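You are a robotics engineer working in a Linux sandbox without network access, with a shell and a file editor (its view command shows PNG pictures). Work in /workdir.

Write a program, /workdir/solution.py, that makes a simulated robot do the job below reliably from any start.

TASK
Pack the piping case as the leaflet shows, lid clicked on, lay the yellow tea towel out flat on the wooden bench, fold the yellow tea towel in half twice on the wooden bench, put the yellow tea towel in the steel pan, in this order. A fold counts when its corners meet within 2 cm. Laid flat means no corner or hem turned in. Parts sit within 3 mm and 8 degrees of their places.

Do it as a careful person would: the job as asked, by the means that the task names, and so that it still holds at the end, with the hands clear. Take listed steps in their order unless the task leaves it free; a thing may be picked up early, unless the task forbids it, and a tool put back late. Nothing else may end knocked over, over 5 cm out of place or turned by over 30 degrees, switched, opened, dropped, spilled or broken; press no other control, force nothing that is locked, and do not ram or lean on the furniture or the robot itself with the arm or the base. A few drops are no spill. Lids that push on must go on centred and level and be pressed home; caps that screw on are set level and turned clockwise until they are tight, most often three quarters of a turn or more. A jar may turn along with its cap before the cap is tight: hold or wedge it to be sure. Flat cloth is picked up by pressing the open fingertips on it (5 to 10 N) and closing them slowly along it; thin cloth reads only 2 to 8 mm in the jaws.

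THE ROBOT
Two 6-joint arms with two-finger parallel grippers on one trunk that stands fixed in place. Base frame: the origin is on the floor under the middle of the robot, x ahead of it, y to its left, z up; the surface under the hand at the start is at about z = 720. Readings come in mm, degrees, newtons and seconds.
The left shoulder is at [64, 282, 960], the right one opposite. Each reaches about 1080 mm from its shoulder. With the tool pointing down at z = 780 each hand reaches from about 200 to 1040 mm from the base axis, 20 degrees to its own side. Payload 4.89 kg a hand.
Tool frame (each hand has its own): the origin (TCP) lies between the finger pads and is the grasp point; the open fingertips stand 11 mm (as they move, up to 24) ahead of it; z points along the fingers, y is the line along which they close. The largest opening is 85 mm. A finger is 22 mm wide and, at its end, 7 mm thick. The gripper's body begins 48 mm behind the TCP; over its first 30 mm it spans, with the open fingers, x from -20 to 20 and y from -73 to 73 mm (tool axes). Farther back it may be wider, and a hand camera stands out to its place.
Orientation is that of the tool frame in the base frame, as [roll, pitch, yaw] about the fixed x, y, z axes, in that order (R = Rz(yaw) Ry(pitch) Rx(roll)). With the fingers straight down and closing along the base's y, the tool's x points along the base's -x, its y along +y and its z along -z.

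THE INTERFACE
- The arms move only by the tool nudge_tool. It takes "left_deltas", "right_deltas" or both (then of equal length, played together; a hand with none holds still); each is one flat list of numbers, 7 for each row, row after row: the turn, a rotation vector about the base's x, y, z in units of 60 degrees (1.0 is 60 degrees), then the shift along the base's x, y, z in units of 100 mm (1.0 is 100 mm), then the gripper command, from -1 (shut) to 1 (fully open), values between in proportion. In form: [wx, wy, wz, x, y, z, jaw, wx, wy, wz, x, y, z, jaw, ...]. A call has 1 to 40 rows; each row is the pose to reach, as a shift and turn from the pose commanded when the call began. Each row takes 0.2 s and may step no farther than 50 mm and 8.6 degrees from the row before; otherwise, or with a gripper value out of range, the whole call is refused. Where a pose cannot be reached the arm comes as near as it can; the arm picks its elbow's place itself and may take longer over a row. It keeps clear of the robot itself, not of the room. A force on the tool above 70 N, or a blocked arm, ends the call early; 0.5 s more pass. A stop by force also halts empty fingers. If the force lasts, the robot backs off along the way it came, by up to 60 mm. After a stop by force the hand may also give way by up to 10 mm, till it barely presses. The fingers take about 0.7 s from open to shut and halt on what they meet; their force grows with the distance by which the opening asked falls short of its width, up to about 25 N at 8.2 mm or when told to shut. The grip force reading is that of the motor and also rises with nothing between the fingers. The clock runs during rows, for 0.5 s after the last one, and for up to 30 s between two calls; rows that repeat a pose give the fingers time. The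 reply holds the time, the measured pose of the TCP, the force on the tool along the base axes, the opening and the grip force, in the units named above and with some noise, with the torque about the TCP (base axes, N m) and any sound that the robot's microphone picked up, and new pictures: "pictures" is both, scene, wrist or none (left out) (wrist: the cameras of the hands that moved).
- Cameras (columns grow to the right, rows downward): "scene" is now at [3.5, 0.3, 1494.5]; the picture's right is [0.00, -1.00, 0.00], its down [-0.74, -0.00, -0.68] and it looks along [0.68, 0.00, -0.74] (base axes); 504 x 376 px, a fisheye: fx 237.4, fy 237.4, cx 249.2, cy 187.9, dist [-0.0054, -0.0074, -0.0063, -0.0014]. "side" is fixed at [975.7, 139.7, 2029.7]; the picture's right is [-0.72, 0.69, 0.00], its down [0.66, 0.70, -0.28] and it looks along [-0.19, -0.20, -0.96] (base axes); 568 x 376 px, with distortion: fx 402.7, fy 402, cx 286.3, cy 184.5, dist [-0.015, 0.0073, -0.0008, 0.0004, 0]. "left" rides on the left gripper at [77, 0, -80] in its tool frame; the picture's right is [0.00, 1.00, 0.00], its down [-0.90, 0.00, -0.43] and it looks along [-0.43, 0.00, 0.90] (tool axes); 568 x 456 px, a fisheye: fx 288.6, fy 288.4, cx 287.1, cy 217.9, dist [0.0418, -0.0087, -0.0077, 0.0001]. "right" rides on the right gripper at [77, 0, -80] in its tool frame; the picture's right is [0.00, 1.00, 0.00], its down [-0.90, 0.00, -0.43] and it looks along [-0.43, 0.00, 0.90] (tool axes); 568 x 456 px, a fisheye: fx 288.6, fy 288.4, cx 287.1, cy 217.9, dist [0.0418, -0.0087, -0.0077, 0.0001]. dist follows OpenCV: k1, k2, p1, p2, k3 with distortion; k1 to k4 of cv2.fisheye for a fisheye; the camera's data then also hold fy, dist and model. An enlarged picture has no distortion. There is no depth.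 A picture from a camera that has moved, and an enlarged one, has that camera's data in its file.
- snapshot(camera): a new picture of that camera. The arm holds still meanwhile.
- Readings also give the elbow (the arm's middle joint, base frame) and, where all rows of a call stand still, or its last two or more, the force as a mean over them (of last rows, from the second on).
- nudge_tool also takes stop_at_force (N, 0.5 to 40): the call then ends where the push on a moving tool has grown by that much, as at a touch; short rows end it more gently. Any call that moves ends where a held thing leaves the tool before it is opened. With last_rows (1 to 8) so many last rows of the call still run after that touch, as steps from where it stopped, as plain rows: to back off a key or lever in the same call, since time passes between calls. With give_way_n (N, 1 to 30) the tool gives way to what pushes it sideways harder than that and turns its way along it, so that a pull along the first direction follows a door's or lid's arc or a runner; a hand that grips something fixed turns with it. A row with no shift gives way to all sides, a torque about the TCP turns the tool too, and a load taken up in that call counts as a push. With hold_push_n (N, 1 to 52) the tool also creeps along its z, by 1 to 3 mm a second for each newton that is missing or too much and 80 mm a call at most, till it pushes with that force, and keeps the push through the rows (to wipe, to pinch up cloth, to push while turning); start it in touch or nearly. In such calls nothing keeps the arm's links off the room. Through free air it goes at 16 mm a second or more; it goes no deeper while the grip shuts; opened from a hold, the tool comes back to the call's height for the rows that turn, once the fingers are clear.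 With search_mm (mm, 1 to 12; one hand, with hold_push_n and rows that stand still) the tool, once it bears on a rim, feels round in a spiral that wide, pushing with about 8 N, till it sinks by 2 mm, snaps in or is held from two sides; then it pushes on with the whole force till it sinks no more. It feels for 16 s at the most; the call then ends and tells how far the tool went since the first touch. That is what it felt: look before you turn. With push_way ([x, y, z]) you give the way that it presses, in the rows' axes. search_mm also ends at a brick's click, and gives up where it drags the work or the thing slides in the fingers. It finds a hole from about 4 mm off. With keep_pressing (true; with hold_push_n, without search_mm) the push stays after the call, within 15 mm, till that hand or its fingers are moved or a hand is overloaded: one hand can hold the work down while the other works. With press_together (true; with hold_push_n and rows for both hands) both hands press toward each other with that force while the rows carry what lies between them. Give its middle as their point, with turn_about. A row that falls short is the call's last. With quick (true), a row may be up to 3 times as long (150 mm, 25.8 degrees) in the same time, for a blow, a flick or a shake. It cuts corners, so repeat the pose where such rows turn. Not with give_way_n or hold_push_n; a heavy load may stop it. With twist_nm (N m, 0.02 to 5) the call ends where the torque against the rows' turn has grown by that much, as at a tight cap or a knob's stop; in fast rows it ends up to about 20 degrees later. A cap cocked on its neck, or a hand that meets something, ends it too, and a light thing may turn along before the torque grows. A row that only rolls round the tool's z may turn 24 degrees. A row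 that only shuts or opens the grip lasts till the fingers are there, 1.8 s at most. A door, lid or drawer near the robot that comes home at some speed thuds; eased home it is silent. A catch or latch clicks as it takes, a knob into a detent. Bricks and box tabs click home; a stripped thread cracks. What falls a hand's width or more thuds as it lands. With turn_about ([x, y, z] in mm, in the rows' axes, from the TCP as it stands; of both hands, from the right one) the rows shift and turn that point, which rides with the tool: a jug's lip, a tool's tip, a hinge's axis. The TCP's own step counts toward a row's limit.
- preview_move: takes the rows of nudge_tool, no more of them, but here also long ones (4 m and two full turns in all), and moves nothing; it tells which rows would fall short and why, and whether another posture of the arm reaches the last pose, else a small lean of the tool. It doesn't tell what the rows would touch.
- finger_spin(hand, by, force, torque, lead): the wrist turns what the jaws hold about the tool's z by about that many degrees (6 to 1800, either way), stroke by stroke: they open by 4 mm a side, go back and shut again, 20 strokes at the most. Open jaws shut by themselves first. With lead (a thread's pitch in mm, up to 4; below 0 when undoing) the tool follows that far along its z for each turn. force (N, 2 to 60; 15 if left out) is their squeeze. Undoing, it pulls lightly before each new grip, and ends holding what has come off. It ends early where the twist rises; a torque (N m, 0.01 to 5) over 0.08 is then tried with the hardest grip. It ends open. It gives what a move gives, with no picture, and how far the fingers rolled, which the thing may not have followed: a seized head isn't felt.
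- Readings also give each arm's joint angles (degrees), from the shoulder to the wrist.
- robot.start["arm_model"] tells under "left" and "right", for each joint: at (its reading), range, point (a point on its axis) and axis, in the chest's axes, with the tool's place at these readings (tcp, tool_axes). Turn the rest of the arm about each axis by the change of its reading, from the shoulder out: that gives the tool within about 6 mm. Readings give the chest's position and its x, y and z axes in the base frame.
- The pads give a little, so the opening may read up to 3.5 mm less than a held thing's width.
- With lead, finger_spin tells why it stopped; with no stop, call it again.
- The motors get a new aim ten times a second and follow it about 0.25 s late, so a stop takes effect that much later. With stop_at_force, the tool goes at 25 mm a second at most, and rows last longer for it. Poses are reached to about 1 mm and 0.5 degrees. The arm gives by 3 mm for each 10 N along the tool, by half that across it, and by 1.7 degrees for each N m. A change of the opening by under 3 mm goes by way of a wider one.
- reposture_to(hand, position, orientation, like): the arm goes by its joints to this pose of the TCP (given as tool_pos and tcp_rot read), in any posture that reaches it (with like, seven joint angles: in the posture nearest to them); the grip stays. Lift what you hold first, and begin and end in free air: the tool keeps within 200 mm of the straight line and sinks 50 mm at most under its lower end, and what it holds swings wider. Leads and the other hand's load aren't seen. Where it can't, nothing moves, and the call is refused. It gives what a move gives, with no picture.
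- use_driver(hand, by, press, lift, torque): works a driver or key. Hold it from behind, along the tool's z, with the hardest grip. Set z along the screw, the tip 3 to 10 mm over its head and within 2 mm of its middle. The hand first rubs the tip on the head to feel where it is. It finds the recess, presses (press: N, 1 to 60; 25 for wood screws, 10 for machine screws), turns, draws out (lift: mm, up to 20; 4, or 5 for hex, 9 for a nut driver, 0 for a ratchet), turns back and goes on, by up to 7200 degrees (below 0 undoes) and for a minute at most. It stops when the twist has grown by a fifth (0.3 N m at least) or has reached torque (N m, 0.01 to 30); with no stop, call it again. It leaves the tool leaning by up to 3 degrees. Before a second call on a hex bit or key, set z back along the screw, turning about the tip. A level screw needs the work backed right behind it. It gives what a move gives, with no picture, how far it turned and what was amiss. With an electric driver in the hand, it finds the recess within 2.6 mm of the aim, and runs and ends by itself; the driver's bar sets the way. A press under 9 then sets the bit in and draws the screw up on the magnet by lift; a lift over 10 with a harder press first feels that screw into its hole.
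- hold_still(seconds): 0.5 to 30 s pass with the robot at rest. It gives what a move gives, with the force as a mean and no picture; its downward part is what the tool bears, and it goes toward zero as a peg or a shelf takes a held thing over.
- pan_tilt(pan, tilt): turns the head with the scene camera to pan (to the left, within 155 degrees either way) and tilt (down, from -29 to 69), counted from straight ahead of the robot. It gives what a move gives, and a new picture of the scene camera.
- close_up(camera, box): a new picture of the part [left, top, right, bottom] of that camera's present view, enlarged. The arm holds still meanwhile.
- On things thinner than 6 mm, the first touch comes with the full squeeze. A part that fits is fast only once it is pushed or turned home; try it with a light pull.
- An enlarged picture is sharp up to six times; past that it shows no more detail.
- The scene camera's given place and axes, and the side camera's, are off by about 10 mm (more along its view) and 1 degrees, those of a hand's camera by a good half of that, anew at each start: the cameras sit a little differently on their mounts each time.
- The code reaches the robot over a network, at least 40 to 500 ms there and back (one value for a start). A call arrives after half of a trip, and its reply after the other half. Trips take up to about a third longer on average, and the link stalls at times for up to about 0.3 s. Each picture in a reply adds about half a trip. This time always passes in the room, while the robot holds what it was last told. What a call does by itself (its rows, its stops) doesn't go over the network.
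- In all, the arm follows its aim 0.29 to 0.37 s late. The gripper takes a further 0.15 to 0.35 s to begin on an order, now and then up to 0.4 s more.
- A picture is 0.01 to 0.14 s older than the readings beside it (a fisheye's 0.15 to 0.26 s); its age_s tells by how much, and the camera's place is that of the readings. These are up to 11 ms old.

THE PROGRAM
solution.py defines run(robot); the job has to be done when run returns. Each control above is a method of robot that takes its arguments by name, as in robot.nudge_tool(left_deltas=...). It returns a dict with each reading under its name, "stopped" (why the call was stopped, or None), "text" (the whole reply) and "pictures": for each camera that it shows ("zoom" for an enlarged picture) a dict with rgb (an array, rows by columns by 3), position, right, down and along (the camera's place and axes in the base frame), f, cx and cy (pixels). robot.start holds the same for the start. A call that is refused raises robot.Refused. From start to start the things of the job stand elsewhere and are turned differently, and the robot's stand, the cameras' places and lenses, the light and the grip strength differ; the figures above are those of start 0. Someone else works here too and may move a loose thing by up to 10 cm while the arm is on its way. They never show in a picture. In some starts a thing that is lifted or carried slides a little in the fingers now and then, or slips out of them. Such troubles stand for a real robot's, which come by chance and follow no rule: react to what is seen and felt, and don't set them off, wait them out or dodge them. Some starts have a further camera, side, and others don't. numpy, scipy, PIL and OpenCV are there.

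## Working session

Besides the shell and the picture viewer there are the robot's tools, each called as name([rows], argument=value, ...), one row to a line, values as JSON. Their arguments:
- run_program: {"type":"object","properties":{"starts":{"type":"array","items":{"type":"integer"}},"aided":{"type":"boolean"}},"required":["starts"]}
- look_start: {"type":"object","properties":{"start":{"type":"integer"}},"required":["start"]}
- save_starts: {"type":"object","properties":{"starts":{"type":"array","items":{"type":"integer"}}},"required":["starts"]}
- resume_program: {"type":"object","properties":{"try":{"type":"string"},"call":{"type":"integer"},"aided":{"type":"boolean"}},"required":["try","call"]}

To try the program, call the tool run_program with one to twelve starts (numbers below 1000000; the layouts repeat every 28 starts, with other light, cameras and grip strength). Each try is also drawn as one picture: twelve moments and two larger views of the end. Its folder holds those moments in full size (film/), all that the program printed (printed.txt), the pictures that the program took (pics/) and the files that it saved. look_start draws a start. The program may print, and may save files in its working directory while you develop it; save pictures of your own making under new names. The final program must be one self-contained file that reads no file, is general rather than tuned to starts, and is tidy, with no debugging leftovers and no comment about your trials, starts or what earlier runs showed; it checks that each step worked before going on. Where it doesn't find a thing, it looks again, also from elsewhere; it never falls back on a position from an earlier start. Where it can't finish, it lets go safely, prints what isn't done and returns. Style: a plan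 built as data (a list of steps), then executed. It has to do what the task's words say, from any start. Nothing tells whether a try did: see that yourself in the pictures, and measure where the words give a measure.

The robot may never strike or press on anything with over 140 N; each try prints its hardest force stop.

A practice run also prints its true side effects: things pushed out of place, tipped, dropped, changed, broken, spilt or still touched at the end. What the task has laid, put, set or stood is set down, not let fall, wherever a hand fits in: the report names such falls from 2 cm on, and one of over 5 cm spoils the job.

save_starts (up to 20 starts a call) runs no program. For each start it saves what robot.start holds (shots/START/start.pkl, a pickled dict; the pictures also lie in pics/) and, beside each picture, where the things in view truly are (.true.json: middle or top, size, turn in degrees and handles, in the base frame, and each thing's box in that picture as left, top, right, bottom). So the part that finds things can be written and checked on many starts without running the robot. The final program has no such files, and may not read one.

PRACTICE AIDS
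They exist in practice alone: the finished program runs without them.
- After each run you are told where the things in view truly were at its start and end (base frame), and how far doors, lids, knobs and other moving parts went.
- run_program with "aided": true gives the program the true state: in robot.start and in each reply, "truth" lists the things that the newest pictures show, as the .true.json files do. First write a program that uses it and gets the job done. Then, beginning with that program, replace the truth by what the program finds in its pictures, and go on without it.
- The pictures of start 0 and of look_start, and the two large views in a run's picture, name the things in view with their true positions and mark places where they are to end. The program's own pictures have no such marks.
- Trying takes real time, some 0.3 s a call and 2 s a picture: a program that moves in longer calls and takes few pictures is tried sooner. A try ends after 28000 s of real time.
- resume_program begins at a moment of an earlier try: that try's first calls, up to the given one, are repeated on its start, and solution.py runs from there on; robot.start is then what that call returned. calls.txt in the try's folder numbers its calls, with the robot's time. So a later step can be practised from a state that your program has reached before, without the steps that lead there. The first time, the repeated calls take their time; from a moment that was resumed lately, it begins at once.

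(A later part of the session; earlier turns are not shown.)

```bash
cd /workdir; cat src/g_survey.py
```

```text
# ---------------------------------------------------------------- finding the things of the job

BENCH = (695.0, 1200.0, 1.0)
LEAFLET = (193.0, 420.0, 265.0)
LEAFLET_LEAN = 27.0
PAN = (215.0, 275.0, 40.0)
BOARD = (220.0, 240.0, 8.0)
CASE = (200.0, 112.0, 13.0)
LID = (194.0, 106.0, 57.0)
KNOB = (54.0, 15.0, 26.0)
DISC_RADIUS = 16.9
PEG_PLACES = np.array([(38.0 * (k - 2), 24.0, 0.0) for k in range(5)] + [(38.0 * (k - 1.5), -24.0, 0.0) for k in range(4)])
PEGS = [f"peg {k}" for k in range(len(PEG_PLACES))]

# Hue, and brightness beside that of the wood.
COLOURS = {"brown": (19, 0.45), "pink": (340, 1.0), "purple": (278, 0.55), "blue": (225, 0.65), "teal": (177, 0.6),
           "green": (122, 0.55), "yellow": (48, 1.0), "orange": (25, 1.0), "red": (3, 0.8)}
WARM = ("brown", "yellow", "orange", "red")


def vivid(view):
    """Where a picture is more strongly coloured than the wood, the floor and the cloth are."""
    warm = float(np.clip(view.wood_saturation + 0.13, 0.58, 0.74))
    needed = np.interp(view.hue, [0, 8, 14, 42, 48, 58, 74, 290, 320, 340, 360],
                       [0.45, warm - 0.08, warm, warm, 0.74, 0.74, 0.3, 0.26, 0.15, 0.19, 0.45])
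    return ramp(view.saturation - needed, -0.05, 0.07) * ramp(view.saturation * view.brightness, 0.06, 0.12)


def typical_hue(hues):
    rough = bearing(np.mean([heading(hue) for hue in hues], 0))
    return (rough + np.median(wrap(hues - rough))) % 360


def colour_at(views, points):
    """The hue and the brightness that these points have in the views that see them."""
    hues, brightness = [], []
    for view in views:
        pixels = view.project(points[view.sees(points)])
        if len(pixels):
            hues += list(view.sample(view.hue, pixels, nearest=True))
            brightness += list(view.sample(view.brightness, pixels))
    return (typical_hue(np.array(hues)), float(np.median(brightness))) if hues else None


def colour_mismatch(colour, shade):
    hue, brightness = shade
    return (wrap(colour[0] - hue) / (12 if abs(wrap(hue - 20)) < 45 else 22)) ** 2 + (math.log(colour[1] / brightness) / 0.5) ** 2


def piping_tip(pose, nose=5.3):
    return Cone(pose, 12.0, 16.0, 43.0, nose)


def resting_tip(xy, yaw, tilt, ground, nose=5.3):
    """A tip that touches the ground, with its middle over xy and its nose tilted from upright toward `yaw`."""
    axes = turn(UP, yaw) @ turn([0, 1, 0], tilt)
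    tip = piping_tip(Pose(at_height(xy, 0) - axes[:, 2] * 21.5, axes), nose)
    return piping_tip(tip.pose.shifted(UP * (ground - tip.corners()[:, 2].min())), nose)


class Scene:
    """What stands on the bench. All that is found goes into the rig's record of things to keep clear of."""

    def __init__(self, rig):
        self.rig, self.things, self.floor = rig, rig.things, rig.floor
        self.bench = None
        self.pegs = {}
        self.shades = {hand: COLOURS for hand in HANDS}
        self.packed = []
        self.is_closed = False

    def area(self, scale):
        return Sheet.around(self.bench.pose.p, (BENCH[0] + 160, BENCH[1] + 160), scale, self.bench.yaw)

    def on_bench(self, margin):
        return lambda points: self.bench.plan_distance(points) < -margin

    def support(self, xy):
        """The name of what a small thing at this place lies on."""
        under = [name for name in ("case", "board") if name in self.things and self.things[name].plan_distance(xy) < 4]
        return under[0] if under else "bench"

    def ground(self, xy):
        return self.floor if self.support(xy) == "bench" else self.things[self.support(xy)].top

    def taken(self):
        """The part of the bench's level that is no free bench, the towel aside."""
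        sheet = self.area(4.0)
        points = sheet.points() + UP * 4
        taken = self.bench.plan_distance(points) > 0
        for name, thing in self.things.items():
            if name != "towel":
                taken |= np.minimum(thing.plan_distance(points), thing.distance(points)) < (45 if name in self.loose_colours() else 1)
        return Region(sheet, taken)

    def loose_colours(self):
        return [name for name in COLOURS if name not in self.packed]

    def without(self, views, *names, margin=4.0):
        solids = [self.things[name].corners(margin) for name in names if name in self.things]
        return [view.without(solids) for view in views]

    def find_box(self, views, measures, size, base, least, near=None):
        """A box of this size whose top shows high in one of the measures; None if none scores at least so much."""
        def top(values):
            return [Box.standing(values, values[2], size, base).outline(base + height)]

        length, width, height = size
        layers = [(base + height, patch(length - 8, width - 8), border(length + 8, width + 8, 22))]
        area = self.area(4.0) if near is None else Sheet.around(near, (length + width + 200,) * 2, 4.0)
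        place, score, measure = max(((*match_stencil(views, area, measure, layers, math.hypot(length, width) / 2 + 40, range(0, 180, 4),
                                                     self.on_bench(min(length, width) / 4)), measure) for measure in measures),
                                    key=lambda match: match[1])
        log('  box',size,round(score,2),measure.__name__)
        if score < least:
            return None
        place = fit_outline(views, top, place, np.array([15.0, 15.0, 4.0]), (14, 8, 5), 9.0, measure).values
        return Box.standing(place, place[2], size, base)

    # ---- the furniture

    def find_bench(self, views):
        depth, length, _ = BENCH
        layers = [(self.floor, border(depth - 160, length - 160, 75), border(depth + 10, length + 10, 75))]
        area = Sheet.around((700, 0, self.floor), (2200, 3000), 14.0)
        place, score = match_stencil(views, area, wood, layers, 800, range(0, 180, 3))
        if score < 0.35:
            return False
        place[2] = wrap(place[2] + (180 if heading(place[2])[:2] @ place[:2] < 0 else 0))
        self.bench = Box.standing(place, place[2], BENCH, self.floor - 1)
        return True

    def refine_bench(self, views):
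        def solid(values):
            return [Box.standing(values, values[2], BENCH, self.floor - 1).outline(self.floor)]

        fit = fit_outline(views, solid, [*self.bench.pose.p[:2], self.bench.yaw], np.array([30.0, 30.0, 3.0]),
                          (50, 25, 12, 7), 25.0, wood)
        self.bench = Box.standing(fit.values, fit.values[2], BENCH, self.floor - 1)
        for name, side in (("furniture on the left", 1), ("furniture on the right", -1)):
            middle = self.bench.pose.to_base([0, side * (BENCH[1] / 2 + 405), 0])
            self.things[name] = Box.standing(middle, self.bench.yaw, (BENCH[0] + 160, 800, 50), self.floor)

    def find_leaflet(self, views):
        depth, width, height = LEAFLET
        slope = math.tan(math.radians(LEAFLET_LEAN))
        layers = [(self.floor, patch(30, width, (17, 0)), patch(30, width, (-17, 0)))]
        for rise in (30, 90, 160):
            strip, wider = patch(30, width, (slope * rise, 0)), patch(30, width + 100, (slope * rise, 0))
            layers.append((self.floor + rise, strip, lambda x, y, a=strip, b=wider: b(x, y) & ~a(x, y)))

        def front(values):
            corners = [(slope * rise, side * width / 2, rise) for side in (-1, 1) for rise in (0, height)]
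            return [Pose(at_height(values, self.floor), turn(UP, values[2])).to_base(corners)]

        views = self.without(views, "pan", "case")
        place, score = match_stencil(views, self.area(5.0), paper, layers, 300, self.bench.yaw + np.arange(-45, 46, 3),
                                     lambda points: self.on_bench(60)(points) & (self.bench.pose.to_local(points)[..., 0] > 0))
        if score < 0.3:
            return False
        place = fit_outline(views, front, place, np.array([20.0, 20.0, 8.0]), (35, 20, 10), 15.0, paper).values
        foot = Pose(at_height(place, self.floor), turn(UP, place[2]))
        face = foot.r @ turn([0, 1, 0], LEAFLET_LEAN)
        slant = height / math.cos(math.radians(LEAFLET_LEAN))
        self.things["leaflet"] = Box(Pose(foot.p + face @ [10, 0, slant / 2], face), np.array([20.0, width + 6, slant]))
        self.things["leaflet's back"] = Box.standing(foot.to_base([depth - 35, 0, 0]), place[2], (70, width, height), self.floor)
        return True

    # ---- the case

    @property
    def case(self):
        box = self.things["case"]
        return Pose(at_height(box.pose.p, box.top), box.pose.r)

    def set_case(self, place):
        self.things["case"] = Box.standing(place, place[2], CASE, self.floor)
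        for name, peg in zip(PEGS, PEG_PLACES):
            self.things[name] = Cone(Pose(self.case.to_base(peg), self.case.r), 10.0, 4.0, 19.0, 5.0)
        for colour in self.packed:
            self.things[colour] = piping_tip(self.seat(colour))

    def seat(self, colour):
        return self.things[PEGS[self.pegs[colour]]].pose

    def find_case(self, views):
        def discs(x, y, radius=14):
            return np.min([np.hypot(x - peg[0], y - peg[1]) for peg in PEG_PLACES], 0) < radius

        layers = [(self.floor + CASE[2], lambda x, y: patch(*CASE[:2])(x, y) & ~discs(x, y, 19), discs)]
        place, score = match_stencil(views, self.area(3.0), colourless, layers, 118,
                                     range(0, 360, 4), self.on_bench(20))
        if score > 0.4:
            self.set_case(place)
        return score > 0.4

    def fit_case(self, views, calibrate=(), reaches=(6, 3)):
        """Measures the case by its coloured discs, and with it how the cameras to calibrate sit on their mounts."""
        def discs(values):
            for view in views:
                if view.camera in calibrate:
                    view.remount(values[3:].reshape(-1, 6)[calibrate.index(view.camera)])
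            top = Pose(at_height(values, self.floor + CASE[2]), turn(UP, values[2]))
            return [top.to_base(peg + circle(DISC_RADIUS)) for peg in PEG_PLACES]

        guess = np.concatenate([[*self.case.p[:2], self.things["case"].yaw], *(self.rig.mounts[hand] for hand in calibrate)])
        spread = np.array([12.0, 12.0, 3.0] + [5.0, 5.0, 6.0, 0.5, 0.5, 0.5] * len(calibrate))
        rough = fit_outline(views, discs, guess, spread, reaches, 6.0, lambda view: -colourless(view))
        return fit_outline(views, discs, rough.values, spread, (3, 1.5), 3.5, tolerance=0.6)

    def check_case(self, view, update=True):
        """Measures the case anew in a close picture; False if it is not there any more."""
        fit = self.fit_case(self.without([view], *PEGS, *self.packed, margin=0.8))
        log('  casefit',np.round(fit.values-[*self.case.p[:2],self.things["case"].yaw],1),round(fit.agreement,2),round(fit.coverage,2))
        if update and fit.agreement > 0.6 and fit.coverage > 0.12:
            self.set_case(fit.values)
        return fit.agreement > 0.55

    def name_pegs(self, views):
        colours = [colour_at(views, self.case.to_base(peg + circle(13.0))) for peg in PEG_PLACES]
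        if None in colours:
            return False
        names = list(COLOURS)
        rows, columns = linear_sum_assignment([[colour_mismatch(colour, COLOURS[name]) for name in names] for colour in colours])
        self.pegs = {names[column]: int(row) for row, column in zip(rows, columns)}
        for hand in HANDS:
            own = [view for view in views if view.camera == hand]
            self.shades[hand] = {name: colour_at(own, self.seat(name).p + circle(13.0)) or COLOURS[name] for name in names}
        return True

    def tinted(self, view, colour):
        """Where a picture shows this colour, in shade or as bright as the same camera saw it on the case."""
        off = np.minimum(*(abs(wrap(view.hue - shades[colour][0])) for shades in (COLOURS, self.shades[view.camera])))
        return (vivid(view) * ramp(off, *((16, 9) if colour in WARM else (36, 24)))).astype(np.float32)

    def mismatches(self, views, tip):
        """How badly the tip's colour in these pictures fits that of each loose tip; None if they do not show it."""
        points = tip.pose.to_base(np.vstack([circle(radius, z) for radius, z in ((9.5, 7), (9.5, 14), (7, 21), (5, 29))]))
        hues, glare, brightness = [], [], []
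        for view in views:
            pixels = view.project(points[view.sees(points)])
            pixels = pixels[view.sample(vivid(view).astype(np.float32), pixels) > 0.3] if len(pixels) else pixels
            if len(pixels) > 10:
                hues += list(view.sample(view.hue, pixels, nearest=True))
                glare += list(view.sample(view.rgb, pixels, nearest=True).max(1))
                brightness += list(view.sample(view.brightness, pixels))
        if not hues:
            return None
        seen = typical_hue(np.array(hues)[np.array(glare) <= max(np.percentile(glare, 15), 240)]), np.median(brightness)
        return {name: colour_mismatch(seen, COLOURS[name]) for name in self.loose_colours()}

    # ---- the other things

    def find_pan(self, views, least=0.55, near=None):
        pan = self.find_box(self.without(views, "leaflet", "case"), (pale, white), PAN, self.floor, least, near)
        if pan:
            self.things["pan"] = Tray(pan.pose, pan.size)
        return pan is not None

    def set_lid(self, pose):
        """`pose` is that of the middle of the lid's top face."""
        self.things["lid"] = Box(pose.advanced(-LID[2] / 2), np.array(LID))
        self.things["knob"] = Box(pose.advanced(KNOB[2] / 2), np.array(KNOB))

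    def find_lid(self, views):
        lid = self.find_box(self.without(views, "leaflet", "case", "pan"), (pale, white), LID, self.floor + BOARD[2], 0.45)
        if lid:
            self.set_lid(lid.pose.advanced(LID[2] / 2))
        return lid is not None

    def find_board(self, views):
        board = self.find_box(self.without(views, "leaflet", "lid", "pan"), (dark_grey,), BOARD, self.floor, 0.35)
        if board:
            self.things["board"] = board
        return board is not None

    def follow_closed_case(self, views):
        """Notices if the closed case has been moved, as far as these pictures show it."""
        lid, views = self.things["lid"], self.without(views, "leaflet", "pan")
        found = self.find_box(views, (pale, white), LID, lid.top - LID[2], 0.62, lid.pose.p)
        if found and dist(found.pose.p, lid.pose.p) > 20 and all(
                any(view.sees(box.outline(lid.top)).all() for view in views) for box in (lid, found)):
            log('CASE MOVED',found.pose.p-lid.pose.p)
            self.set_lid(found.pose.advanced(LID[2] / 2))
            self.things["case"] = Box.standing(found.pose.p, found.yaw, CASE, self.floor)

    def find_towel(self, views):
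        sheet = self.area(2.0)
        sheet.frame.p[2] = self.floor + 2
        cloth = Cloth.find(self.without(views, "leaflet", "case", "lid"), sheet)
        if cloth:
            self.things["towel"] = cloth
        return cloth

    # ---- the tips

    def measure_tip(self, views, colour, near, search, known=None):
        """The tip of this colour within `search` mm of a place, and how well it fits the pictures (1 at best).

        From aslant a tip that stands looks much like one that lies, so how it was `known` to be counts too.
        """
        ground, matches = self.ground(near), []
        sheet = Sheet.around(at_height(near, ground + 14), (2 * search + 110,) * 2, 1.25)
        flats = [view.flatten(sheet, self.tinted(view, colour)) for view in views]
        for yaw, tilt in [(0, 0)] + [(yaw, 103) for yaw in range(0, 360, 20)]:
            corners, score = resting_tip(near, yaw, tilt, ground).corners(), 0.0
            for view, (values, seen) in zip(views, flats):
                inside = np.zeros((89, 89), np.uint8)
                outline = (view.cast(corners, ground + 14) - sheet.frame.p)[:, :2] / sheet.scale + 44
                cv2.fillConvexPoly(inside, cv2.convexHull(np.round(outline).astype(np.int32)), 1)
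                around = cv2.dilate(inside, np.ones((9, 9))) - inside
                kernel = (inside / inside.sum() - around / around.sum()).astype(np.float32)
                score = score + cv2.filter2D(((values - 0.3) * seen).astype(np.float32), -1, kernel) / len(views)
            score = np.where(np.linalg.norm(sheet.points() - sheet.frame.p, axis=-1) < search, score, -1)
            row, column = np.unravel_index(np.argmax(score), score.shape)
            matches.append((score[row, column], sheet.to_base([column, row])[:2], yaw, tilt))
        fits = [(0.0, 0.0, None)]
        for score, xy, yaw, tilt in [matches[0], max(matches[1:], key=lambda match: match[0])]:
            if score < 0.15:
                continue
            ground = self.ground(xy)
            fit = fit_outline(views, lambda v: [resting_tip(v, v[2], v[3], ground, v[4]).corners()], [*xy, yaw, tilt, 5.3],
                              np.array([5.0, 5.0, 25.0, 4.0 if tilt else 0.01, 0.5]), (4, 2.5, 1.5), 2.5, tolerance=0.7)
            tip, quality = resting_tip(fit.values, *fit.values[2:4], ground, fit.values[4]), (score + fit.agreement) / 2
            unchanged = known is not None and dist(known.middle, tip.middle) < 18 and known.axis @ tip.axis > 0.8
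            fits.append((quality + 0.15 * unchanged, quality, tip))
        _, quality, tip = max(fits, key=lambda fit: fit[0])
        return tip, quality

    def find_tips(self, views):
        """Finds the tips that are not packed yet."""
        views = self.without(self.without(views, "leaflet", "lid", *self.packed), "case", *PEGS, margin=-1.0)
        names, sheet, found = self.loose_colours(), self.area(3.0), []
        sheet.frame.p[2] += 18
        for name in names:
            values = merged(views, sheet, lambda view: self.tinted(view, name))[0] * self.on_bench(-15)(sheet.points())
            blobs = cv2.GaussianBlur(values, (0, 0), 2.2) - cv2.GaussianBlur(values, (0, 0), 7)
            peaks = np.argwhere((blobs == cv2.dilate(blobs, np.ones((11, 11)))) & (blobs > 0.1))
            for row, column in sorted(peaks, key=lambda peak: -blobs[tuple(peak)])[:4]:
                place = sheet.to_base([column, row])
                best = sorted((view for view in views if view.sees(place + circle(14.0)).mean() > 0.6),
                              key=lambda view: dist(view.pose.p, place) / unit(view.pose.p - place)[2] ** 3)[:2]
                tip, quality = self.measure_tip(best, name, place, 16.0) if best else (None, 0)
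                mismatches = quality > 0.4 and self.mismatches(best, tip)
                if mismatches:
                    in_the_cloth = name in WARM and self.things["towel"].plan_distance(place) < -15
                    found.append((quality - 0.35 * in_the_cloth, tip, mismatches))
        found.sort(key=lambda item: -item[0])
        found = [item for k, item in enumerate(found) if all(dist(item[1].middle, better[1].middle) > 17 for better in found[:k])]
        costs = np.array([[min(mismatches[name] + 10 * (1 - quality), 9) for name in names]
                          for quality, _, mismatches in found]).reshape(len(found), len(names))
        for name in names:
            self.things.pop(name, None)
        for row, column in zip(*linear_sum_assignment(costs)):
            if costs[row, column] < 9:
                self.things[names[column]] = found[row][1]

    # ---- looking round

    def overview(self, places=((-150, -390), (90, -390), (90, 0), (-150, 0), (-150, 370), (90, 370)), distance=430.0, swing=0.0):
        """Pictures from high over these places of the bench, given from its middle to the back and to the left."""
        views = [self.rig.look_at(self.bench.pose.to_base([back, left, 0]), distance, yaw=self.bench.yaw + swing, aim=8.0)
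                 for back, left in places]
        return [view for view in views if view]

    def keep_above(self, height):
        self.things["unexplored"] = Box.standing(self.bench.pose.p, self.bench.yaw, (*BENCH[:2], height), self.floor)

    def locate_bench(self):
        rig = self.rig
        views = [rig.view_of(camera, rig.robot.start["pictures"][camera]) for camera in ("scene",) + HANDS]
        rig.move({hand: [Pose(at_height(rig.pose(hand).p, rig.resting_pose(hand).p[2]), rig.pose(hand).r)] for hand in HANDS})
        for pan in (0, -45, 45, None):
            if self.find_bench(views):
                return
            if pan is not None:
                rig.reading = rig.robot.pan_tilt(pan=pan, tilt=48)
                views.append(rig.look("scene"))
        raise Failed("the wooden bench is not in sight")

    def calibrate(self):
        """Measures the case from several sides, which also shows how the hands' cameras sit on their mounts."""
        views = []
        for hand in sorted(HANDS, key=self.rig.is_parked):
            outward = bearing(self.case.p - self.rig.arms[hand].base)
            for swing, distance, slant, aim in ((-65, 240, 0, 4), (0, 300, 20, 20), (65, 240, 0, 12)):
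                views.append(self.rig.look_at(self.case.p, distance, (hand,), outward + swing, slant, aim))
        views = [view for view in views if view]
        hands = tuple(hand for hand in HANDS if any(view.camera == hand for view in views))
        if not views:
            return False
        self.find_case(views)
        fit = self.fit_case(views, hands, (17, 12, 8, 5))
        if fit.agreement < 0.6:
            return False
        self.set_case(fit.values[:3])
        self.rig.mounts.update(zip(hands, fit.values[3:].reshape(-1, 6)))
        return self.name_pegs(views)

    def survey(self):
        self.locate_bench()
        views = []
        for swing in (0, 50, -50):
            self.keep_above(LEAFLET[2] + 15)
            views += self.overview(swing=swing)
            self.refine_bench(views)
            if self.find_case(views) and self.find_pan(views) and self.find_leaflet(views):
                self.keep_above(LID[2] + KNOB[2] + 15)
                if self.pegs or self.calibrate():
                    for view in views:
                        view.remount(self.rig.mounts[view.camera])
                    self.refine_bench(views)
                    if self.find_pan(views) and self.find_leaflet(views) and self.find_lid(views) and self.find_towel(views):
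                        self.find_board(views)
                        self.find_tips(views)
                        del self.things["unexplored"]
                        return
        raise Failed("the case, its lid, the leaflet, the towel and the pan were not all found")

    def look_again(self, swing=0.0, closely=False):
        """Looks over the whole bench for the loose things, and if asked from close by round the lid."""
        self.keep_above(LID[2] + KNOB[2] + 15)
        views = self.overview(swing=swing)
        if closely:
            back, left, _ = self.bench.pose.to_local(self.things["lid"].pose.p)
            views += self.overview([(back + b, left + a) for a in (-170, 0, 170) for b in (-250, -60)], 270.0, -swing)
        del self.things["unexplored"]
        self.find_pan(views)
        self.find_lid(views)
        self.find_towel(views)
        if self.find_case(views):
            for _ in range(2):
                view = self.rig.look_at(self.case.p, 220.0)
                if view:
                    self.set_case(self.fit_case(self.without([view], *PEGS, *self.packed), reaches=(12, 8, 4)).values)
        self.find_tips(views)
```

```bash
cd /workdir; cat src/k_towel.py src/z_plan.py
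```

```text
# ---------------------------------------------------------------- the towel

LENGTH, WIDTH = 410.0, 311.0
DIAGONAL = math.hypot(LENGTH, WIDTH)
PINCH_OPENING = 48.0
HEM_INSET, EDGE_INSET, TIP_INSET = 38.0, 22.0, 37.0


def hem_hangs(hem, holder=None):
    """The ways in which the towel can hang from a hem; a `holder` has its corner by the tip."""
    return [replace(hang, holds={hand: (left, ridge / 2 if hand == holder else ridge) for hand, (left, ridge) in hang.holds.items()})
            for hang in Hang.pairs(hem - 2 * EDGE_INSET + (2 if holder else 10), 90, LENGTH + WIDTH - hem - HEM_INSET - 12, loose=True)]


def corner_hang(hand):
    return Hang({hand: (0.0, 0.0)}, DIAGONAL - TIP_INSET)


def corner_pinch(point, yaw, end=0):
    """The pinch at a corner that points toward `yaw`. Its ridge runs out to the corner's tip, or else
    along the hem of which the corner is the left (1) or the right (-1) end."""
    ridge, inset = yaw + 45 * end, EDGE_INSET if end else TIP_INSET
    return Aim(level_frame(point, ridge).to_base([-inset, end * HEM_INSET, -1]), ridge, PINCH_OPENING, True,
               thickness=ONE_LAYER, may_skew=True)


def corner_aim(cloth, corner, end=0):
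    """The same, as near to the corner as both fingertips are on the cloth."""
    for deeper in range(0, 41, 4):
        aim = corner_pinch(corner.point - heading(corner.yaw) * deeper, corner.yaw, end)
        if cloth.plan_distance(aim.point + np.outer([-1, 1], heading(aim.yaw + 90)) * (PINCH_OPENING / 2 + 3)).max() < -2:
            break
    return aim


def fold_pinches(frame, width):
    """The stations at which two hands can pinch the two ends of a fold that runs along the frame's y."""
    return [hang.station(frame, PINCH_OPENING, True) for hang in Hang.pairs(width - 2 * EDGE_INSET, 90, 0.0)]


def side_lengths(corners):
    return np.linalg.norm(corners - np.roll(corners, -1, 0), axis=1)


def long_side_first(corners):
    sides = side_lengths(corners)
    return np.roll(corners, int(sides[::2].sum() < sides[1::2].sum()), 0)


class Spreader:
    """Lays the towel out flat.

    Hung from one corner and drawn out, it shows the opposite corner; laid down from these two, it shows the other two.
    Laid down from the ends of a hem it comes out nearly flat, and laid down once more from the other hem, quite flat.
    """

    SPEED = 36.0

    def __init__(self, hands):
        self.hands, self.scene = hands, hands.scene
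        self.taken = self.last_lay = None
        self.was_flat = False

    # ---- where it can be laid

    def hem_schemes(self, hem, holder=None):
        """The ways to lay it from the ends of a hem of this length: wholly on the free bench, where it can be folded,
        or, as a step on the way, with at least the half that trails there."""
        hands, depth, schemes = self.hands, LENGTH + WIDTH - hem, []
        for frame, cost in hands.placements(self.taken, (0, depth, hem), (0, depth, hem), 7.5, 45):
            run_in = hands.run_in_over_edge(frame, hem)
            lay = Lay(frame, 2 * cost + (0 if run_in else 30), run_in or 55.0, 7.0, bool(run_in), hem_leads=True)
            sequels = fold_pinches(lay.at(depth / 2, turned=90 * (hem == LENGTH)), WIDTH)
            schemes += [Scheme(0.0, {}, hang, lay, sequels) for hang in hem_hangs(hem, holder)]
        surcharge = 400 if self.last_lay and self.last_lay.height > 10 else 130
        for frame, cost in hands.placements(self.taken, (-25, 0.65 * depth, hem - 30), (-25, 0.65 * depth, hem), 22.5, 70):
            run_in = hands.run_in_over_edge(frame, hem)
            farthest = max(ahead for ahead in np.linspace(0.6 * depth, depth, 12) if ahead < 0.62 * depth
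                           or self.scene.on_bench(5)(frame.to_base([[ahead, -hem / 2, 0], [ahead, hem / 2, 0]])).all())
            lay = Lay(frame, cost + surcharge, run_in or 55.0, 20.0, bool(run_in), hem_leads=True, farthest=farthest)
            schemes += [Scheme(0.0, {}, hang, lay, []) for hang in hem_hangs(hem, holder)]
        return hands.planner.rank(schemes)

    def schemes_for_hem(self, schemes, right, left, holder=None):
        """These schemes for the hem between two corners, or between a corner and the aim of a hand that holds on."""
        outward, found = bearing(left.point - right.point) - 90, []
        corners = {end: corner for end, corner in ((-1, right), (1, left)) if isinstance(corner, Corner)}
        aims = {end: corner_aim(self.hands.cloth, corner, end) for end, corner in corners.items()}
        for scheme in schemes:
            pinches = {hand: aims[side] for hand, side in scheme.hang.sides.items() if side in aims}
            swing = abs(wrap(bearing(scheme.lay.frame.r[:, 0]) - outward))
            if swing < 125 and holder not in pinches:
                found.append(replace(scheme, cost=0.2 * swing + 30 * sum(corner.flaw for corner in corners.values()), pinches=pinches))
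        return found

    def drawing_schemes(self, hand):
        """The ways to draw it out from one corner so that the other hand can take the corner that trails."""
        schemes, hang = [], corner_hang(hand)
        for frame, cost in self.hands.placements(self.taken, (-85, 190, 170), (-115, 330, 230), 30, 70):
            lay = Lay(frame, cost, 95.0, 130.0)
            trailing = corner_pinch(frame.p, bearing(-frame.r[:, 0]))
            aslant = abs(wrap(bearing(frame.r[:, 0]) - self.scene.bench.yaw - (90 if hand == "left" else -90)))
            if aslant < 125:
                schemes.append(Scheme(0.25 * aslant, {}, hang, lay, [{**lay.stations(hang)[-1], other(hand): trailing}]))
        return schemes

    def diagonal_schemes(self):
        """The ways to lay it from two opposite corners so that, with one of them still held, the other hand can take another."""
        schemes, (holder,), hang = [], self.hands.holding, Hang.pairs(DIAGONAL - 2 * TIP_INSET, 90, 232.0, loose=True)[0]
        side = hang.sides[holder]
        for frame, cost in self.hands.placements(self.taken, (-40, 130, 300), (-40, 200, 420), 15, 80):
            run_in, aslant = self.hands.run_in_over_edge(frame, 140), abs(wrap(bearing(frame.r[:, 0]) - self.scene.bench.yaw))
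            for height in (45.0, 120.0) if aslant < 65 else ():
                lay = Lay(frame, cost + 0.15 * height + (0 if run_in else 40), run_in + 25 if run_in else 70.0, height, bool(run_in))
                for end, surcharge in ((side, 0.0), (-side, 250.0)):
                    apex = corner_pinch(lay.at(0, 70 * end).p, bearing(-frame.r[:, 0]), side)
                    schemes.append(Scheme(surcharge, {}, hang, lay, [{holder: lay.stations(hang)[-1][holder], other(holder): apex}]))
        return schemes

    # ---- the passes

    def carry(self, schemes, middle, spares=()):
        scheme = self.hands.lift([replace(scheme, at_corners=True) for scheme in schemes], middle, self.SPEED, spares)
        self.hands.lay(scheme, self.SPEED)
        return scheme

    def lift_by_corner(self, cloth, schemes, height):
        """Lifts the towel by the corner that looks best, or else by its middle; `schemes` holds those of each hand."""
        corners = sorted(cloth.corners(), key=lambda corner: 5 * min(corner.flaw, 4) - dist(corner.point, cloth.middle))
        log('CORNERS',[(np.round(c.point[:2]).astype(int).tolist(),round(c.yaw),round(c.flaw,1)) for c in corners])
        corners += [Corner(cloth.middle + heading(yaw) * TIP_INSET, yaw, np.inf) for yaw in (0, 90)]
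        schemes = {hand: self.hands.planner.rank(schemes(hand))[:20] for hand in HANDS}
        for corner in corners:
            with contextlib.suppress(Unreachable):
                return self.hands.lift([replace(scheme, pinches={hand: corner_aim(cloth, corner)}, at_corners=True) for hand in HANDS
                                        for scheme in schemes[hand]], at_height(cloth.middle, self.scene.floor + height), self.SPEED)
        raise Unreachable("the towel is not within reach")

    def lay_by_diagonal(self, drawn):
        """Takes the end that trails in the free hand and lays the towel down from both."""
        hands, (holder,) = self.hands, self.hands.holding
        cloth = hands.watch(drawn.lay.at(30).p)
        corners = [corner for corner in cloth.corners() if heading(corner.yaw) @ drawn.lay.frame.r[:, 0] < 0.2]
        log('ENDS',[(np.round(drawn.lay.frame.to_local(c.point)[:2]).astype(int).tolist(),round(c.flaw,1)) for c in corners])
        if not corners:
            raise Missed("the towel's trailing end is not in sight")
        aim = corner_aim(cloth, max(corners, key=lambda corner: dist(corner.point, hands.rig.fingertips(holder))))
        middle = at_height((aim.point + hands.rig.fingertips(holder)) / 2, self.scene.floor + 230)
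        return self.carry([replace(scheme, pinches={other(holder): aim}) for scheme in self.diagonal_schemes()], middle)

    def lay_by_next_corner(self, laid):
        """After a diagonal lay, with one hand holding on: the other takes the corner of the upper flap, and they lay the towel down."""
        hands, (holder,) = self.hands, self.hands.holding
        held, cloth = Aim.of(hands.rig.pose(holder), hands.holding[holder]), hands.watch(laid.lay.at(50).p)
        corners = [corner for corner in cloth.corners() if dist(corner.point, laid.lay.frame.p) < 190 and corner.flaw < 3
                   and heading(corner.yaw) @ laid.lay.frame.r[:, 0] < -0.4]
        log('NEXT',holder,[(np.round(laid.lay.frame.to_local(c.point)[:2]).astype(int).tolist(),round(c.flaw,1),round(dist(c.point,held.point)),round(1000*cloth.edge_on_top(c),1)) for c in corners])
        schemes = functools.cache(functools.partial(self.hem_schemes, holder=holder))
        for corner in sorted(corners, key=cloth.edge_on_top, reverse=True):
            likely, unlikely = sorted((WIDTH, LENGTH), key=lambda hem: abs(hem - 36 - dist(corner.point, held.point)))
            ends = (held, corner) if laid.hang.sides[holder] > 0 else (corner, held)
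            with contextlib.suppress(Unreachable):
                return self.carry(self.schemes_for_hem(schemes(likely), *ends, holder),
                                  at_height((corner.point + held.point) / 2, self.scene.floor + 280), schemes(unlikely))
        return None

    def open_out(self, cloth):
        hands, drawn = self.hands, self.lift_by_corner(cloth, self.drawing_schemes, 300.0)
        hands.lay(drawn, self.SPEED)
        for shortfall in (25, 25, 45, 70):
            (first,) = hands.holding
            laid = self.lay_by_diagonal(drawn)
            opposite = laid.hang.span > DIAGONAL - 2 * TIP_INSET - shortfall
            hands.release([other(first) if opposite else first])
            scheme = opposite and self.lay_by_next_corner(laid)
            if scheme:
                return scheme
            drawn = self.carry(self.drawing_schemes(*hands.holding), at_height(laid.lay.at(150).p, self.scene.floor + 330))
        raise Missed("the hands do not find the ends of a hem")

    def lay_by_hem(self, cloth):
        """Lays the towel down from the ends of one of its hems; None if it shows none that the hands can take."""
        corners = [corner for corner in cloth.corners() if corner.flaw < 2.0 and self.scene.on_bench(0)(corner.point)]
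        log('HEMS',[(np.round(c.point[:2]).astype(int).tolist(),round(c.yaw),round(c.flaw,1)) for c in cloth.corners()])
        laying, schemes = functools.cache(self.hem_schemes), []
        for (right, left), hem in itertools.product(itertools.permutations(corners, 2), (WIDTH, LENGTH)):
            outward, missing = bearing(left.point - right.point) - 90, hem - dist(right.point, left.point)
            if -18 < missing < 55 and max(abs(wrap(right.yaw - outward + 45)), abs(wrap(left.yaw - outward - 45))) < 28 \
                    and np.abs(cloth.plan_distance(np.linspace(right.point, left.point, 9))).max() < 30:
                held_last = 1 + heading(outward) @ self.last_lay.frame.r[:, 0] if self.last_lay else 0.0
                schemes += [replace(scheme, cost=scheme.cost + 5 * max(missing - 4, 0) + 70 * held_last)
                            for scheme in self.schemes_for_hem(laying(hem), right, left)]
        with contextlib.suppress(Unreachable):
            return schemes and self.carry(schemes, at_height(cloth.middle, self.scene.floor + 230), laying(LENGTH) + laying(WIDTH))
        return None

    def lies_flat(self, cloth, slack):
        """Whether the towel's outline is that of the whole towel, with straight sides and sharp corners, on the free bench."""
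        corners = long_side_first(cloth.quadrangle())
        rim = np.vstack([np.linspace(a, b, 16) for a, b in zip(corners, np.roll(corners, -1, 0))])
        missing, wavy = np.array([LENGTH, WIDTH] * 2) + 8 - side_lengths(corners), np.abs(cloth.plan_distance(rim)).max()
        log('FLAT?',np.round(side_lengths(corners)),'needs',np.round(missing),'blunt',round(cloth.plan_distance(corners).max()),'wavy',round(wavy),'area',round(cloth.area/LENGTH/WIDTH,3),'room',round(self.taken.plan_distance(rim).min()),round(cloth.sure.mean(),3))
        return np.abs(missing).max() < 13 + slack and wavy < 12 and self.taken.plan_distance(rim).min() > -15 and all(
            cloth.bluntness(corner, bearing(unit(corner - before) + unit(corner - after))) < 1.55
            for before, corner, after in zip(np.roll(corners, 1, 0), corners, np.roll(corners, -1, 0)))

    def let_go(self):
        """Lays down what the hands still hold."""
        hands, rig = self.hands, self.hands.rig
        for hand in sorted(hands.holding, key=rig.width):
            down = rig.fingertips(hand)[2] < self.scene.floor + 50 and self.scene.on_bench(40)(rig.fingertips(hand))
            if len(hands.holding) == 1 and not down and rig.width(hand) > HELD_WIDTH:
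                with contextlib.suppress(Failed):
                    lays = [Lay(frame, cost, 0.0, 20.0, heaped=230.0)
                            for frame, cost in hands.placements(self.scene.taken(), (-70, 200, 150), (-110, 260, 240), 30, 110)]
                    self.carry([Scheme(0.0, {}, corner_hang(hand), lay, []) for lay in lays], rig.fingertips(hand) + UP * 30)
            hands.release([hand])

    def uncover(self):
        """Lifts the towel, looks for tips where it lay, and lays it down clear of all tips."""
        scene, cloth = self.scene, self.hands.watch()
        places = [level_frame(cloth.middle + heading(yaw) * 230 + UP * 60, yaw) for yaw in range(0, 360, 30)]
        lays = [Lay(frame, 0.0, 0.0, 300.0, heaped=100.0) for frame in places if scene.bench.plan_distance(frame.p) < -40
                and min(scene.things[name].plan_distance(frame.p) for name in ("leaflet", "lid")) > 110]
        try:
            self.lift_by_corner(cloth, lambda hand: [Scheme(0.0, {}, corner_hang(hand), lay, []) for lay in lays], 520.0)
            view = self.hands.rig.look_at(cloth.middle, 380.0, [hand for hand in HANDS if hand not in self.hands.holding])
            if view:
                known = dict(scene.things)
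                scene.find_towel([view])
                scene.find_tips([view])
                scene.things.update(known)
        finally:
            self.let_go()
        self.hands.watch(scene.bench.pose.to_base([-110, 0, 0]))

    def lay_flat(self):
        """If an earlier call has ended with the towel flat, it is laid down anew even if it still is."""
        place, anew, self.last_lay = None, self.was_flat, None
        for attempt in range(14):
            try:
                cloth, self.taken = self.hands.watch(place), self.scene.taken()
                if not anew and self.lies_flat(cloth, np.clip(2 * attempt - 6, 0, 7)):
                    self.was_flat = True
                    return
                scheme, anew = self.lay_by_hem(cloth) or self.open_out(cloth), False
                self.hands.release(HANDS, scheme)
                self.last_lay, place = scheme.lay, scheme.lay.at(scheme.hang.drop / 2 + 20).p
            except (Missed, Dropped, Blocked) as trouble:
                log('TROUBLE',repr(trouble))
                self.let_go()
                place = None
        raise Failed("the towel does not lie flat")


class Folder:
    """Folds the towel by lifting it along its middle and laying it down again, and takes it to the pan."""

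    HALF, QUARTER = LENGTH / 2 + 5, WIDTH / 2 + 5
    GATHER_OPENING = 64.0

    def __init__(self, hands):
        self.hands, self.scene = hands, hands.scene
        self.hems_side = self.corners_side = None
        self.slack = 0.0

    def fold_schemes(self, cloth, lays):
        """The ways to fold the towel across its longer sides; `lays` pairs each lay with its sequels.
        Loose layers are pinched farther from their edge, and have to be thick enough in the fingers."""
        corners, layered, schemes = long_side_first(cloth.quadrangle()), self.hems_side is not None, []
        ends = np.array([corners[:2].mean(0), corners[2:].mean(0)])
        ends += [way * (EDGE_INSET + 10 * (layered and way @ self.hems_side < 0)) for way in map(unit, ends[::-1] - ends)]
        drop = side_lengths(corners)[::2].sum() / 4 - 14
        for yaw in bearing(ends[0] - ends[1]) + np.array([90, -90]):
            frame = level_frame(ends.mean(0) - UP, yaw)
            for hang, (lay, sequels) in itertools.product(Hang.pairs(dist(*ends), 90, drop), lays):
                swing = abs(wrap(bearing(lay.frame.r[:, 0]) - yaw))
                pinches = hang.station(frame, PINCH_OPENING, True)
                for aim in pinches.values() if layered else ():
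                    aim.force, aim.thickness = 11.0, TWO_LAYERS if (aim.point - frame.p) @ self.hems_side > 0 else aim.thickness
                if swing < 130:
                    schemes.append(Scheme(0.25 * swing + 0.04 * dist(lay.frame.p, frame.p), pinches, hang, lay, sequels))
        return schemes, ends.mean(0) + UP * (drop + 35)

    def lift(self, schemes_for, speed):
        """Takes the towel up; if it has been moved since it was watched, it is watched again."""
        for _ in range(2):
            with contextlib.suppress(Displaced):
                return self.hands.lift(*schemes_for(self.hands.cloth), speed)
            self.hands.watch()
        return self.hands.lift(*schemes_for(self.hands.cloth), speed)

    def fold(self, lays, speed):
        scheme = self.lift(lambda cloth: self.fold_schemes(cloth, lays), speed)
        self.hands.lay(scheme, speed)
        self.hands.release(HANDS, scheme)
        return scheme

    def check_fold(self, place, size, limit, bulging=False):
        """Layers that do not meet make the outline longer by half of what they miss, and wider by all of it. A towel that is
        `bulging` where it was gripped looks smaller than it is. Each fold that has to be done again eases the limit a little."""
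        cloth = self.hands.watch(place)
        corners = cloth.quadrangle()
        excess = np.sort(side_lengths(corners)).reshape(2, 2) - np.array(size)[:, None]
        excess = np.maximum(excess, -excess - bulging * np.array([[12], [30]])).max(1).clip(0)
        log('FOLD?',np.round(np.sort(side_lengths(corners))),np.round(cloth.plan_distance(corners),1))
        if np.hypot(*excess * [2, 1]) > limit + self.slack or cloth.plan_distance(corners).max() > 14 + 8 * bulging + self.slack:
            self.slack += 2.5
            raise Missed("the towel's corners do not meet")

    def fold_once(self):
        hands, lays, self.hems_side = self.hands, [], None
        for frame, cost in hands.placements(self.scene.taken(), (-20, self.HALF, WIDTH + 8), (-35, self.HALF + 10, WIDTH + 30), 15, 70):
            lay = Lay(frame, cost, 30.0, 6.0, lean=50.0)
            lays.append((lay, fold_pinches(lay.at(self.HALF / 2, turned=90), self.HALF - 12)))
        lay = self.fold(lays, 26.0).lay
        self.hems_side = -lay.frame.r[:, 0]
        self.check_fold(lay.at(self.HALF / 2).p, (self.HALF, WIDTH + 7), 11.5)

    def fold_twice(self):
        hands, lays = self.hands, []
        carriers = [hand for hand in HANDS if np.isfinite(hands.planner.estimate([{hand: Aim(self.scene.things["pan"].pose.p, 0.0)}]))]
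        for frame, cost in hands.placements(self.scene.taken(), (-8, self.QUARTER, self.HALF + 44), (0, self.QUARTER + 22, self.HALF + 104), 15, 50):
            run_in = hands.run_in_over_edge(frame, self.HALF)
            cost += 0.5 * abs(wrap(bearing(frame.r[:, 0]) - self.scene.bench.yaw)) if run_in else 220
            lay = Lay(frame, cost, run_in or 30.0, 9.0, bool(run_in), lean=48.0)
            lays.append((lay, [{hand: Aim(lay.at(30).p, bearing(frame.r[:, 0]), self.GATHER_OPENING, True)} for hand in carriers]))
        scheme = self.fold(lays, 18.0)
        with_hems = max(HANDS, key=lambda hand: hands.pinched[hand] @ self.hems_side)
        self.corners_side = scheme.lay.frame.r @ [-1, scheme.hang.sides[with_hems], 0]
        self.check_fold(scheme.lay.at(self.QUARTER / 2).p, (self.QUARTER, self.HALF), 20.0)

    def pan_schemes(self, cloth):
        """The ways to take all layers beside the towel's four corners, and to lay it in the pan with that end ahead."""
        corners, pan, opening, schemes = cloth.quadrangle(), self.scene.things["pan"], self.GATHER_OPENING, []
        free, *neighbours = np.roll(corners, -int(np.argmax(corners @ self.corners_side)), 0)[[0, 1, 3]]
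        short, long = sorted((corner - free for corner in neighbours), key=np.linalg.norm)
        inward = np.cross(UP, unit(short)) * np.sign(np.cross(short, long)[2])
        aim = Aim(free + unit(short) * 30 + inward * (opening / 2 - 8), bearing(-short), opening, True, inward, FOUR_LAYERS)
        far, middle = free + short + long, free + (short + long) / 2
        ahead = aim.point + inward * (opening / 2 - 6) - far
        for hand, yaw in itertools.product(HANDS, pan.yaw + np.array([90, -90])):
            turned = turn(UP, yaw - bearing(long))
            frame = level_frame(at_height(pan.pose.p + turned @ (far - middle), self.scene.floor + 4), bearing(turned @ ahead))
            hang = Hang({hand: (0.0, wrap(aim.yaw - bearing(ahead)))}, np.linalg.norm(ahead))
            schemes.append(Scheme(0.1 * abs(wrap(yaw - bearing(long))), {hand: aim}, hang, Lay(frame, 0.0, 5.0, 12.0), []))
        return schemes, middle + UP * 255

    def pan_has_moved(self, hand):
        """Looks for the pan past the towel that hangs from this hand."""
        view, pan = self.hands.rig.look(hand), self.scene.things["pan"]
        view.hidden |= cv2.dilate((yellow_cloth(view) > 0.2).astype(np.uint8), np.ones((7, 7)))
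        found = self.scene.find_pan([view], 0.55, pan.pose.p)
        log('PANMOVED?',found,np.round(self.scene.things["pan"].pose.p-pan.pose.p))
        if not found or dist(self.scene.things["pan"].pose.p, pan.pose.p) < 15:
            self.scene.things["pan"] = pan
        return self.scene.things["pan"] is not pan

    def put_in_pan(self):
        hands, scene = self.hands, self.scene
        view = hands.rig.look_at(scene.things["pan"].pose.p, 400.0)
        if not (view and scene.find_pan([view])) and not scene.find_pan(scene.overview()):
            raise Missed("the pan is not in sight")
        scheme = self.lift(self.pan_schemes, 20.0)
        (hand,) = hands.holding
        if self.pan_has_moved(hand):
            schemes = [replace(option, pinches={}) for option in self.pan_schemes(hands.cloth)[0] if hand in option.pinches]
            scheme = hands.lift(schemes, hands.rig.fingertips(hand), 20.0)
        hands.lay(scheme, 18.0)
        hands.release([hand])
        self.check_fold(at_height(scene.things["pan"].pose.p, scene.floor), (self.QUARTER, self.HALF), 24.0, bulging=True)
        log('PAN?',np.round(scene.things["pan"].pose.to_local(hands.cloth.quadrangle())[:,:2]).tolist())
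        if scene.things["pan"].plan_distance(hands.cloth.outline).max() > 10:
            raise Missed("the towel is not wholly in the pan")
# ---------------------------------------------------------------- the plan

@dataclass
class Step:
    """One step of the job. If it fails, the plan goes on from the step named `again_from`, or ends if there is none."""

    name: str
    action: object
    again_from: str = None


def build_plan(rig, scene, spreader):
    packer, folder = Packer(rig, scene, spreader.uncover), Folder(spreader.hands)
    lay_flat = "lay the towel out flat"
    return [
        Step("find the things of the job", scene.survey),
        *(Step(f"put the {colour} tip on its peg", functools.partial(packer.pack_tip, colour)) for colour in COLOURS),
        Step("click the lid on", Closer(rig, scene).close),
        Step(lay_flat, spreader.lay_flat),
        Step("fold the towel in half", folder.fold_once, again_from=lay_flat),
        Step("fold the towel in half again", folder.fold_twice, again_from=lay_flat),
        Step("put the towel in the pan", folder.put_in_pan, again_from=lay_flat),
    ]


def execute(plan, let_go, restarts=7):
    """Runs the steps in their order; returns those that are not done."""
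    names, index = [step.name for step in plan], 0
    while index < len(plan):
        step = plan[index]
        log('=====',step.name)
        try:
            step.action()
            index += 1
        except Failed as trouble:
            print(f"Could not {step.name}: {trouble}.")
            log('FAILED',repr(trouble))
            with contextlib.suppress(Failed):
                let_go()
            if step.again_from is None or restarts == 0:
                break
            index, restarts = names.index(step.again_from), restarts - 1
    return names[index:]


def run(robot):
    rig = Rig(robot)
    scene = Scene(rig)
    spreader = Spreader(ClothHands(rig, scene))
    left_undone = execute(build_plan(rig, scene, spreader), spreader.let_go)
    for hand in HANDS * 2:
        with contextlib.suppress(Failed):
            if not rig.is_empty(hand):
                rig.set_down(hand)
            rig.park(hand)
    print("Not done: " + "; ".join(left_undone) + "." if left_undone else "The job is done.")
```

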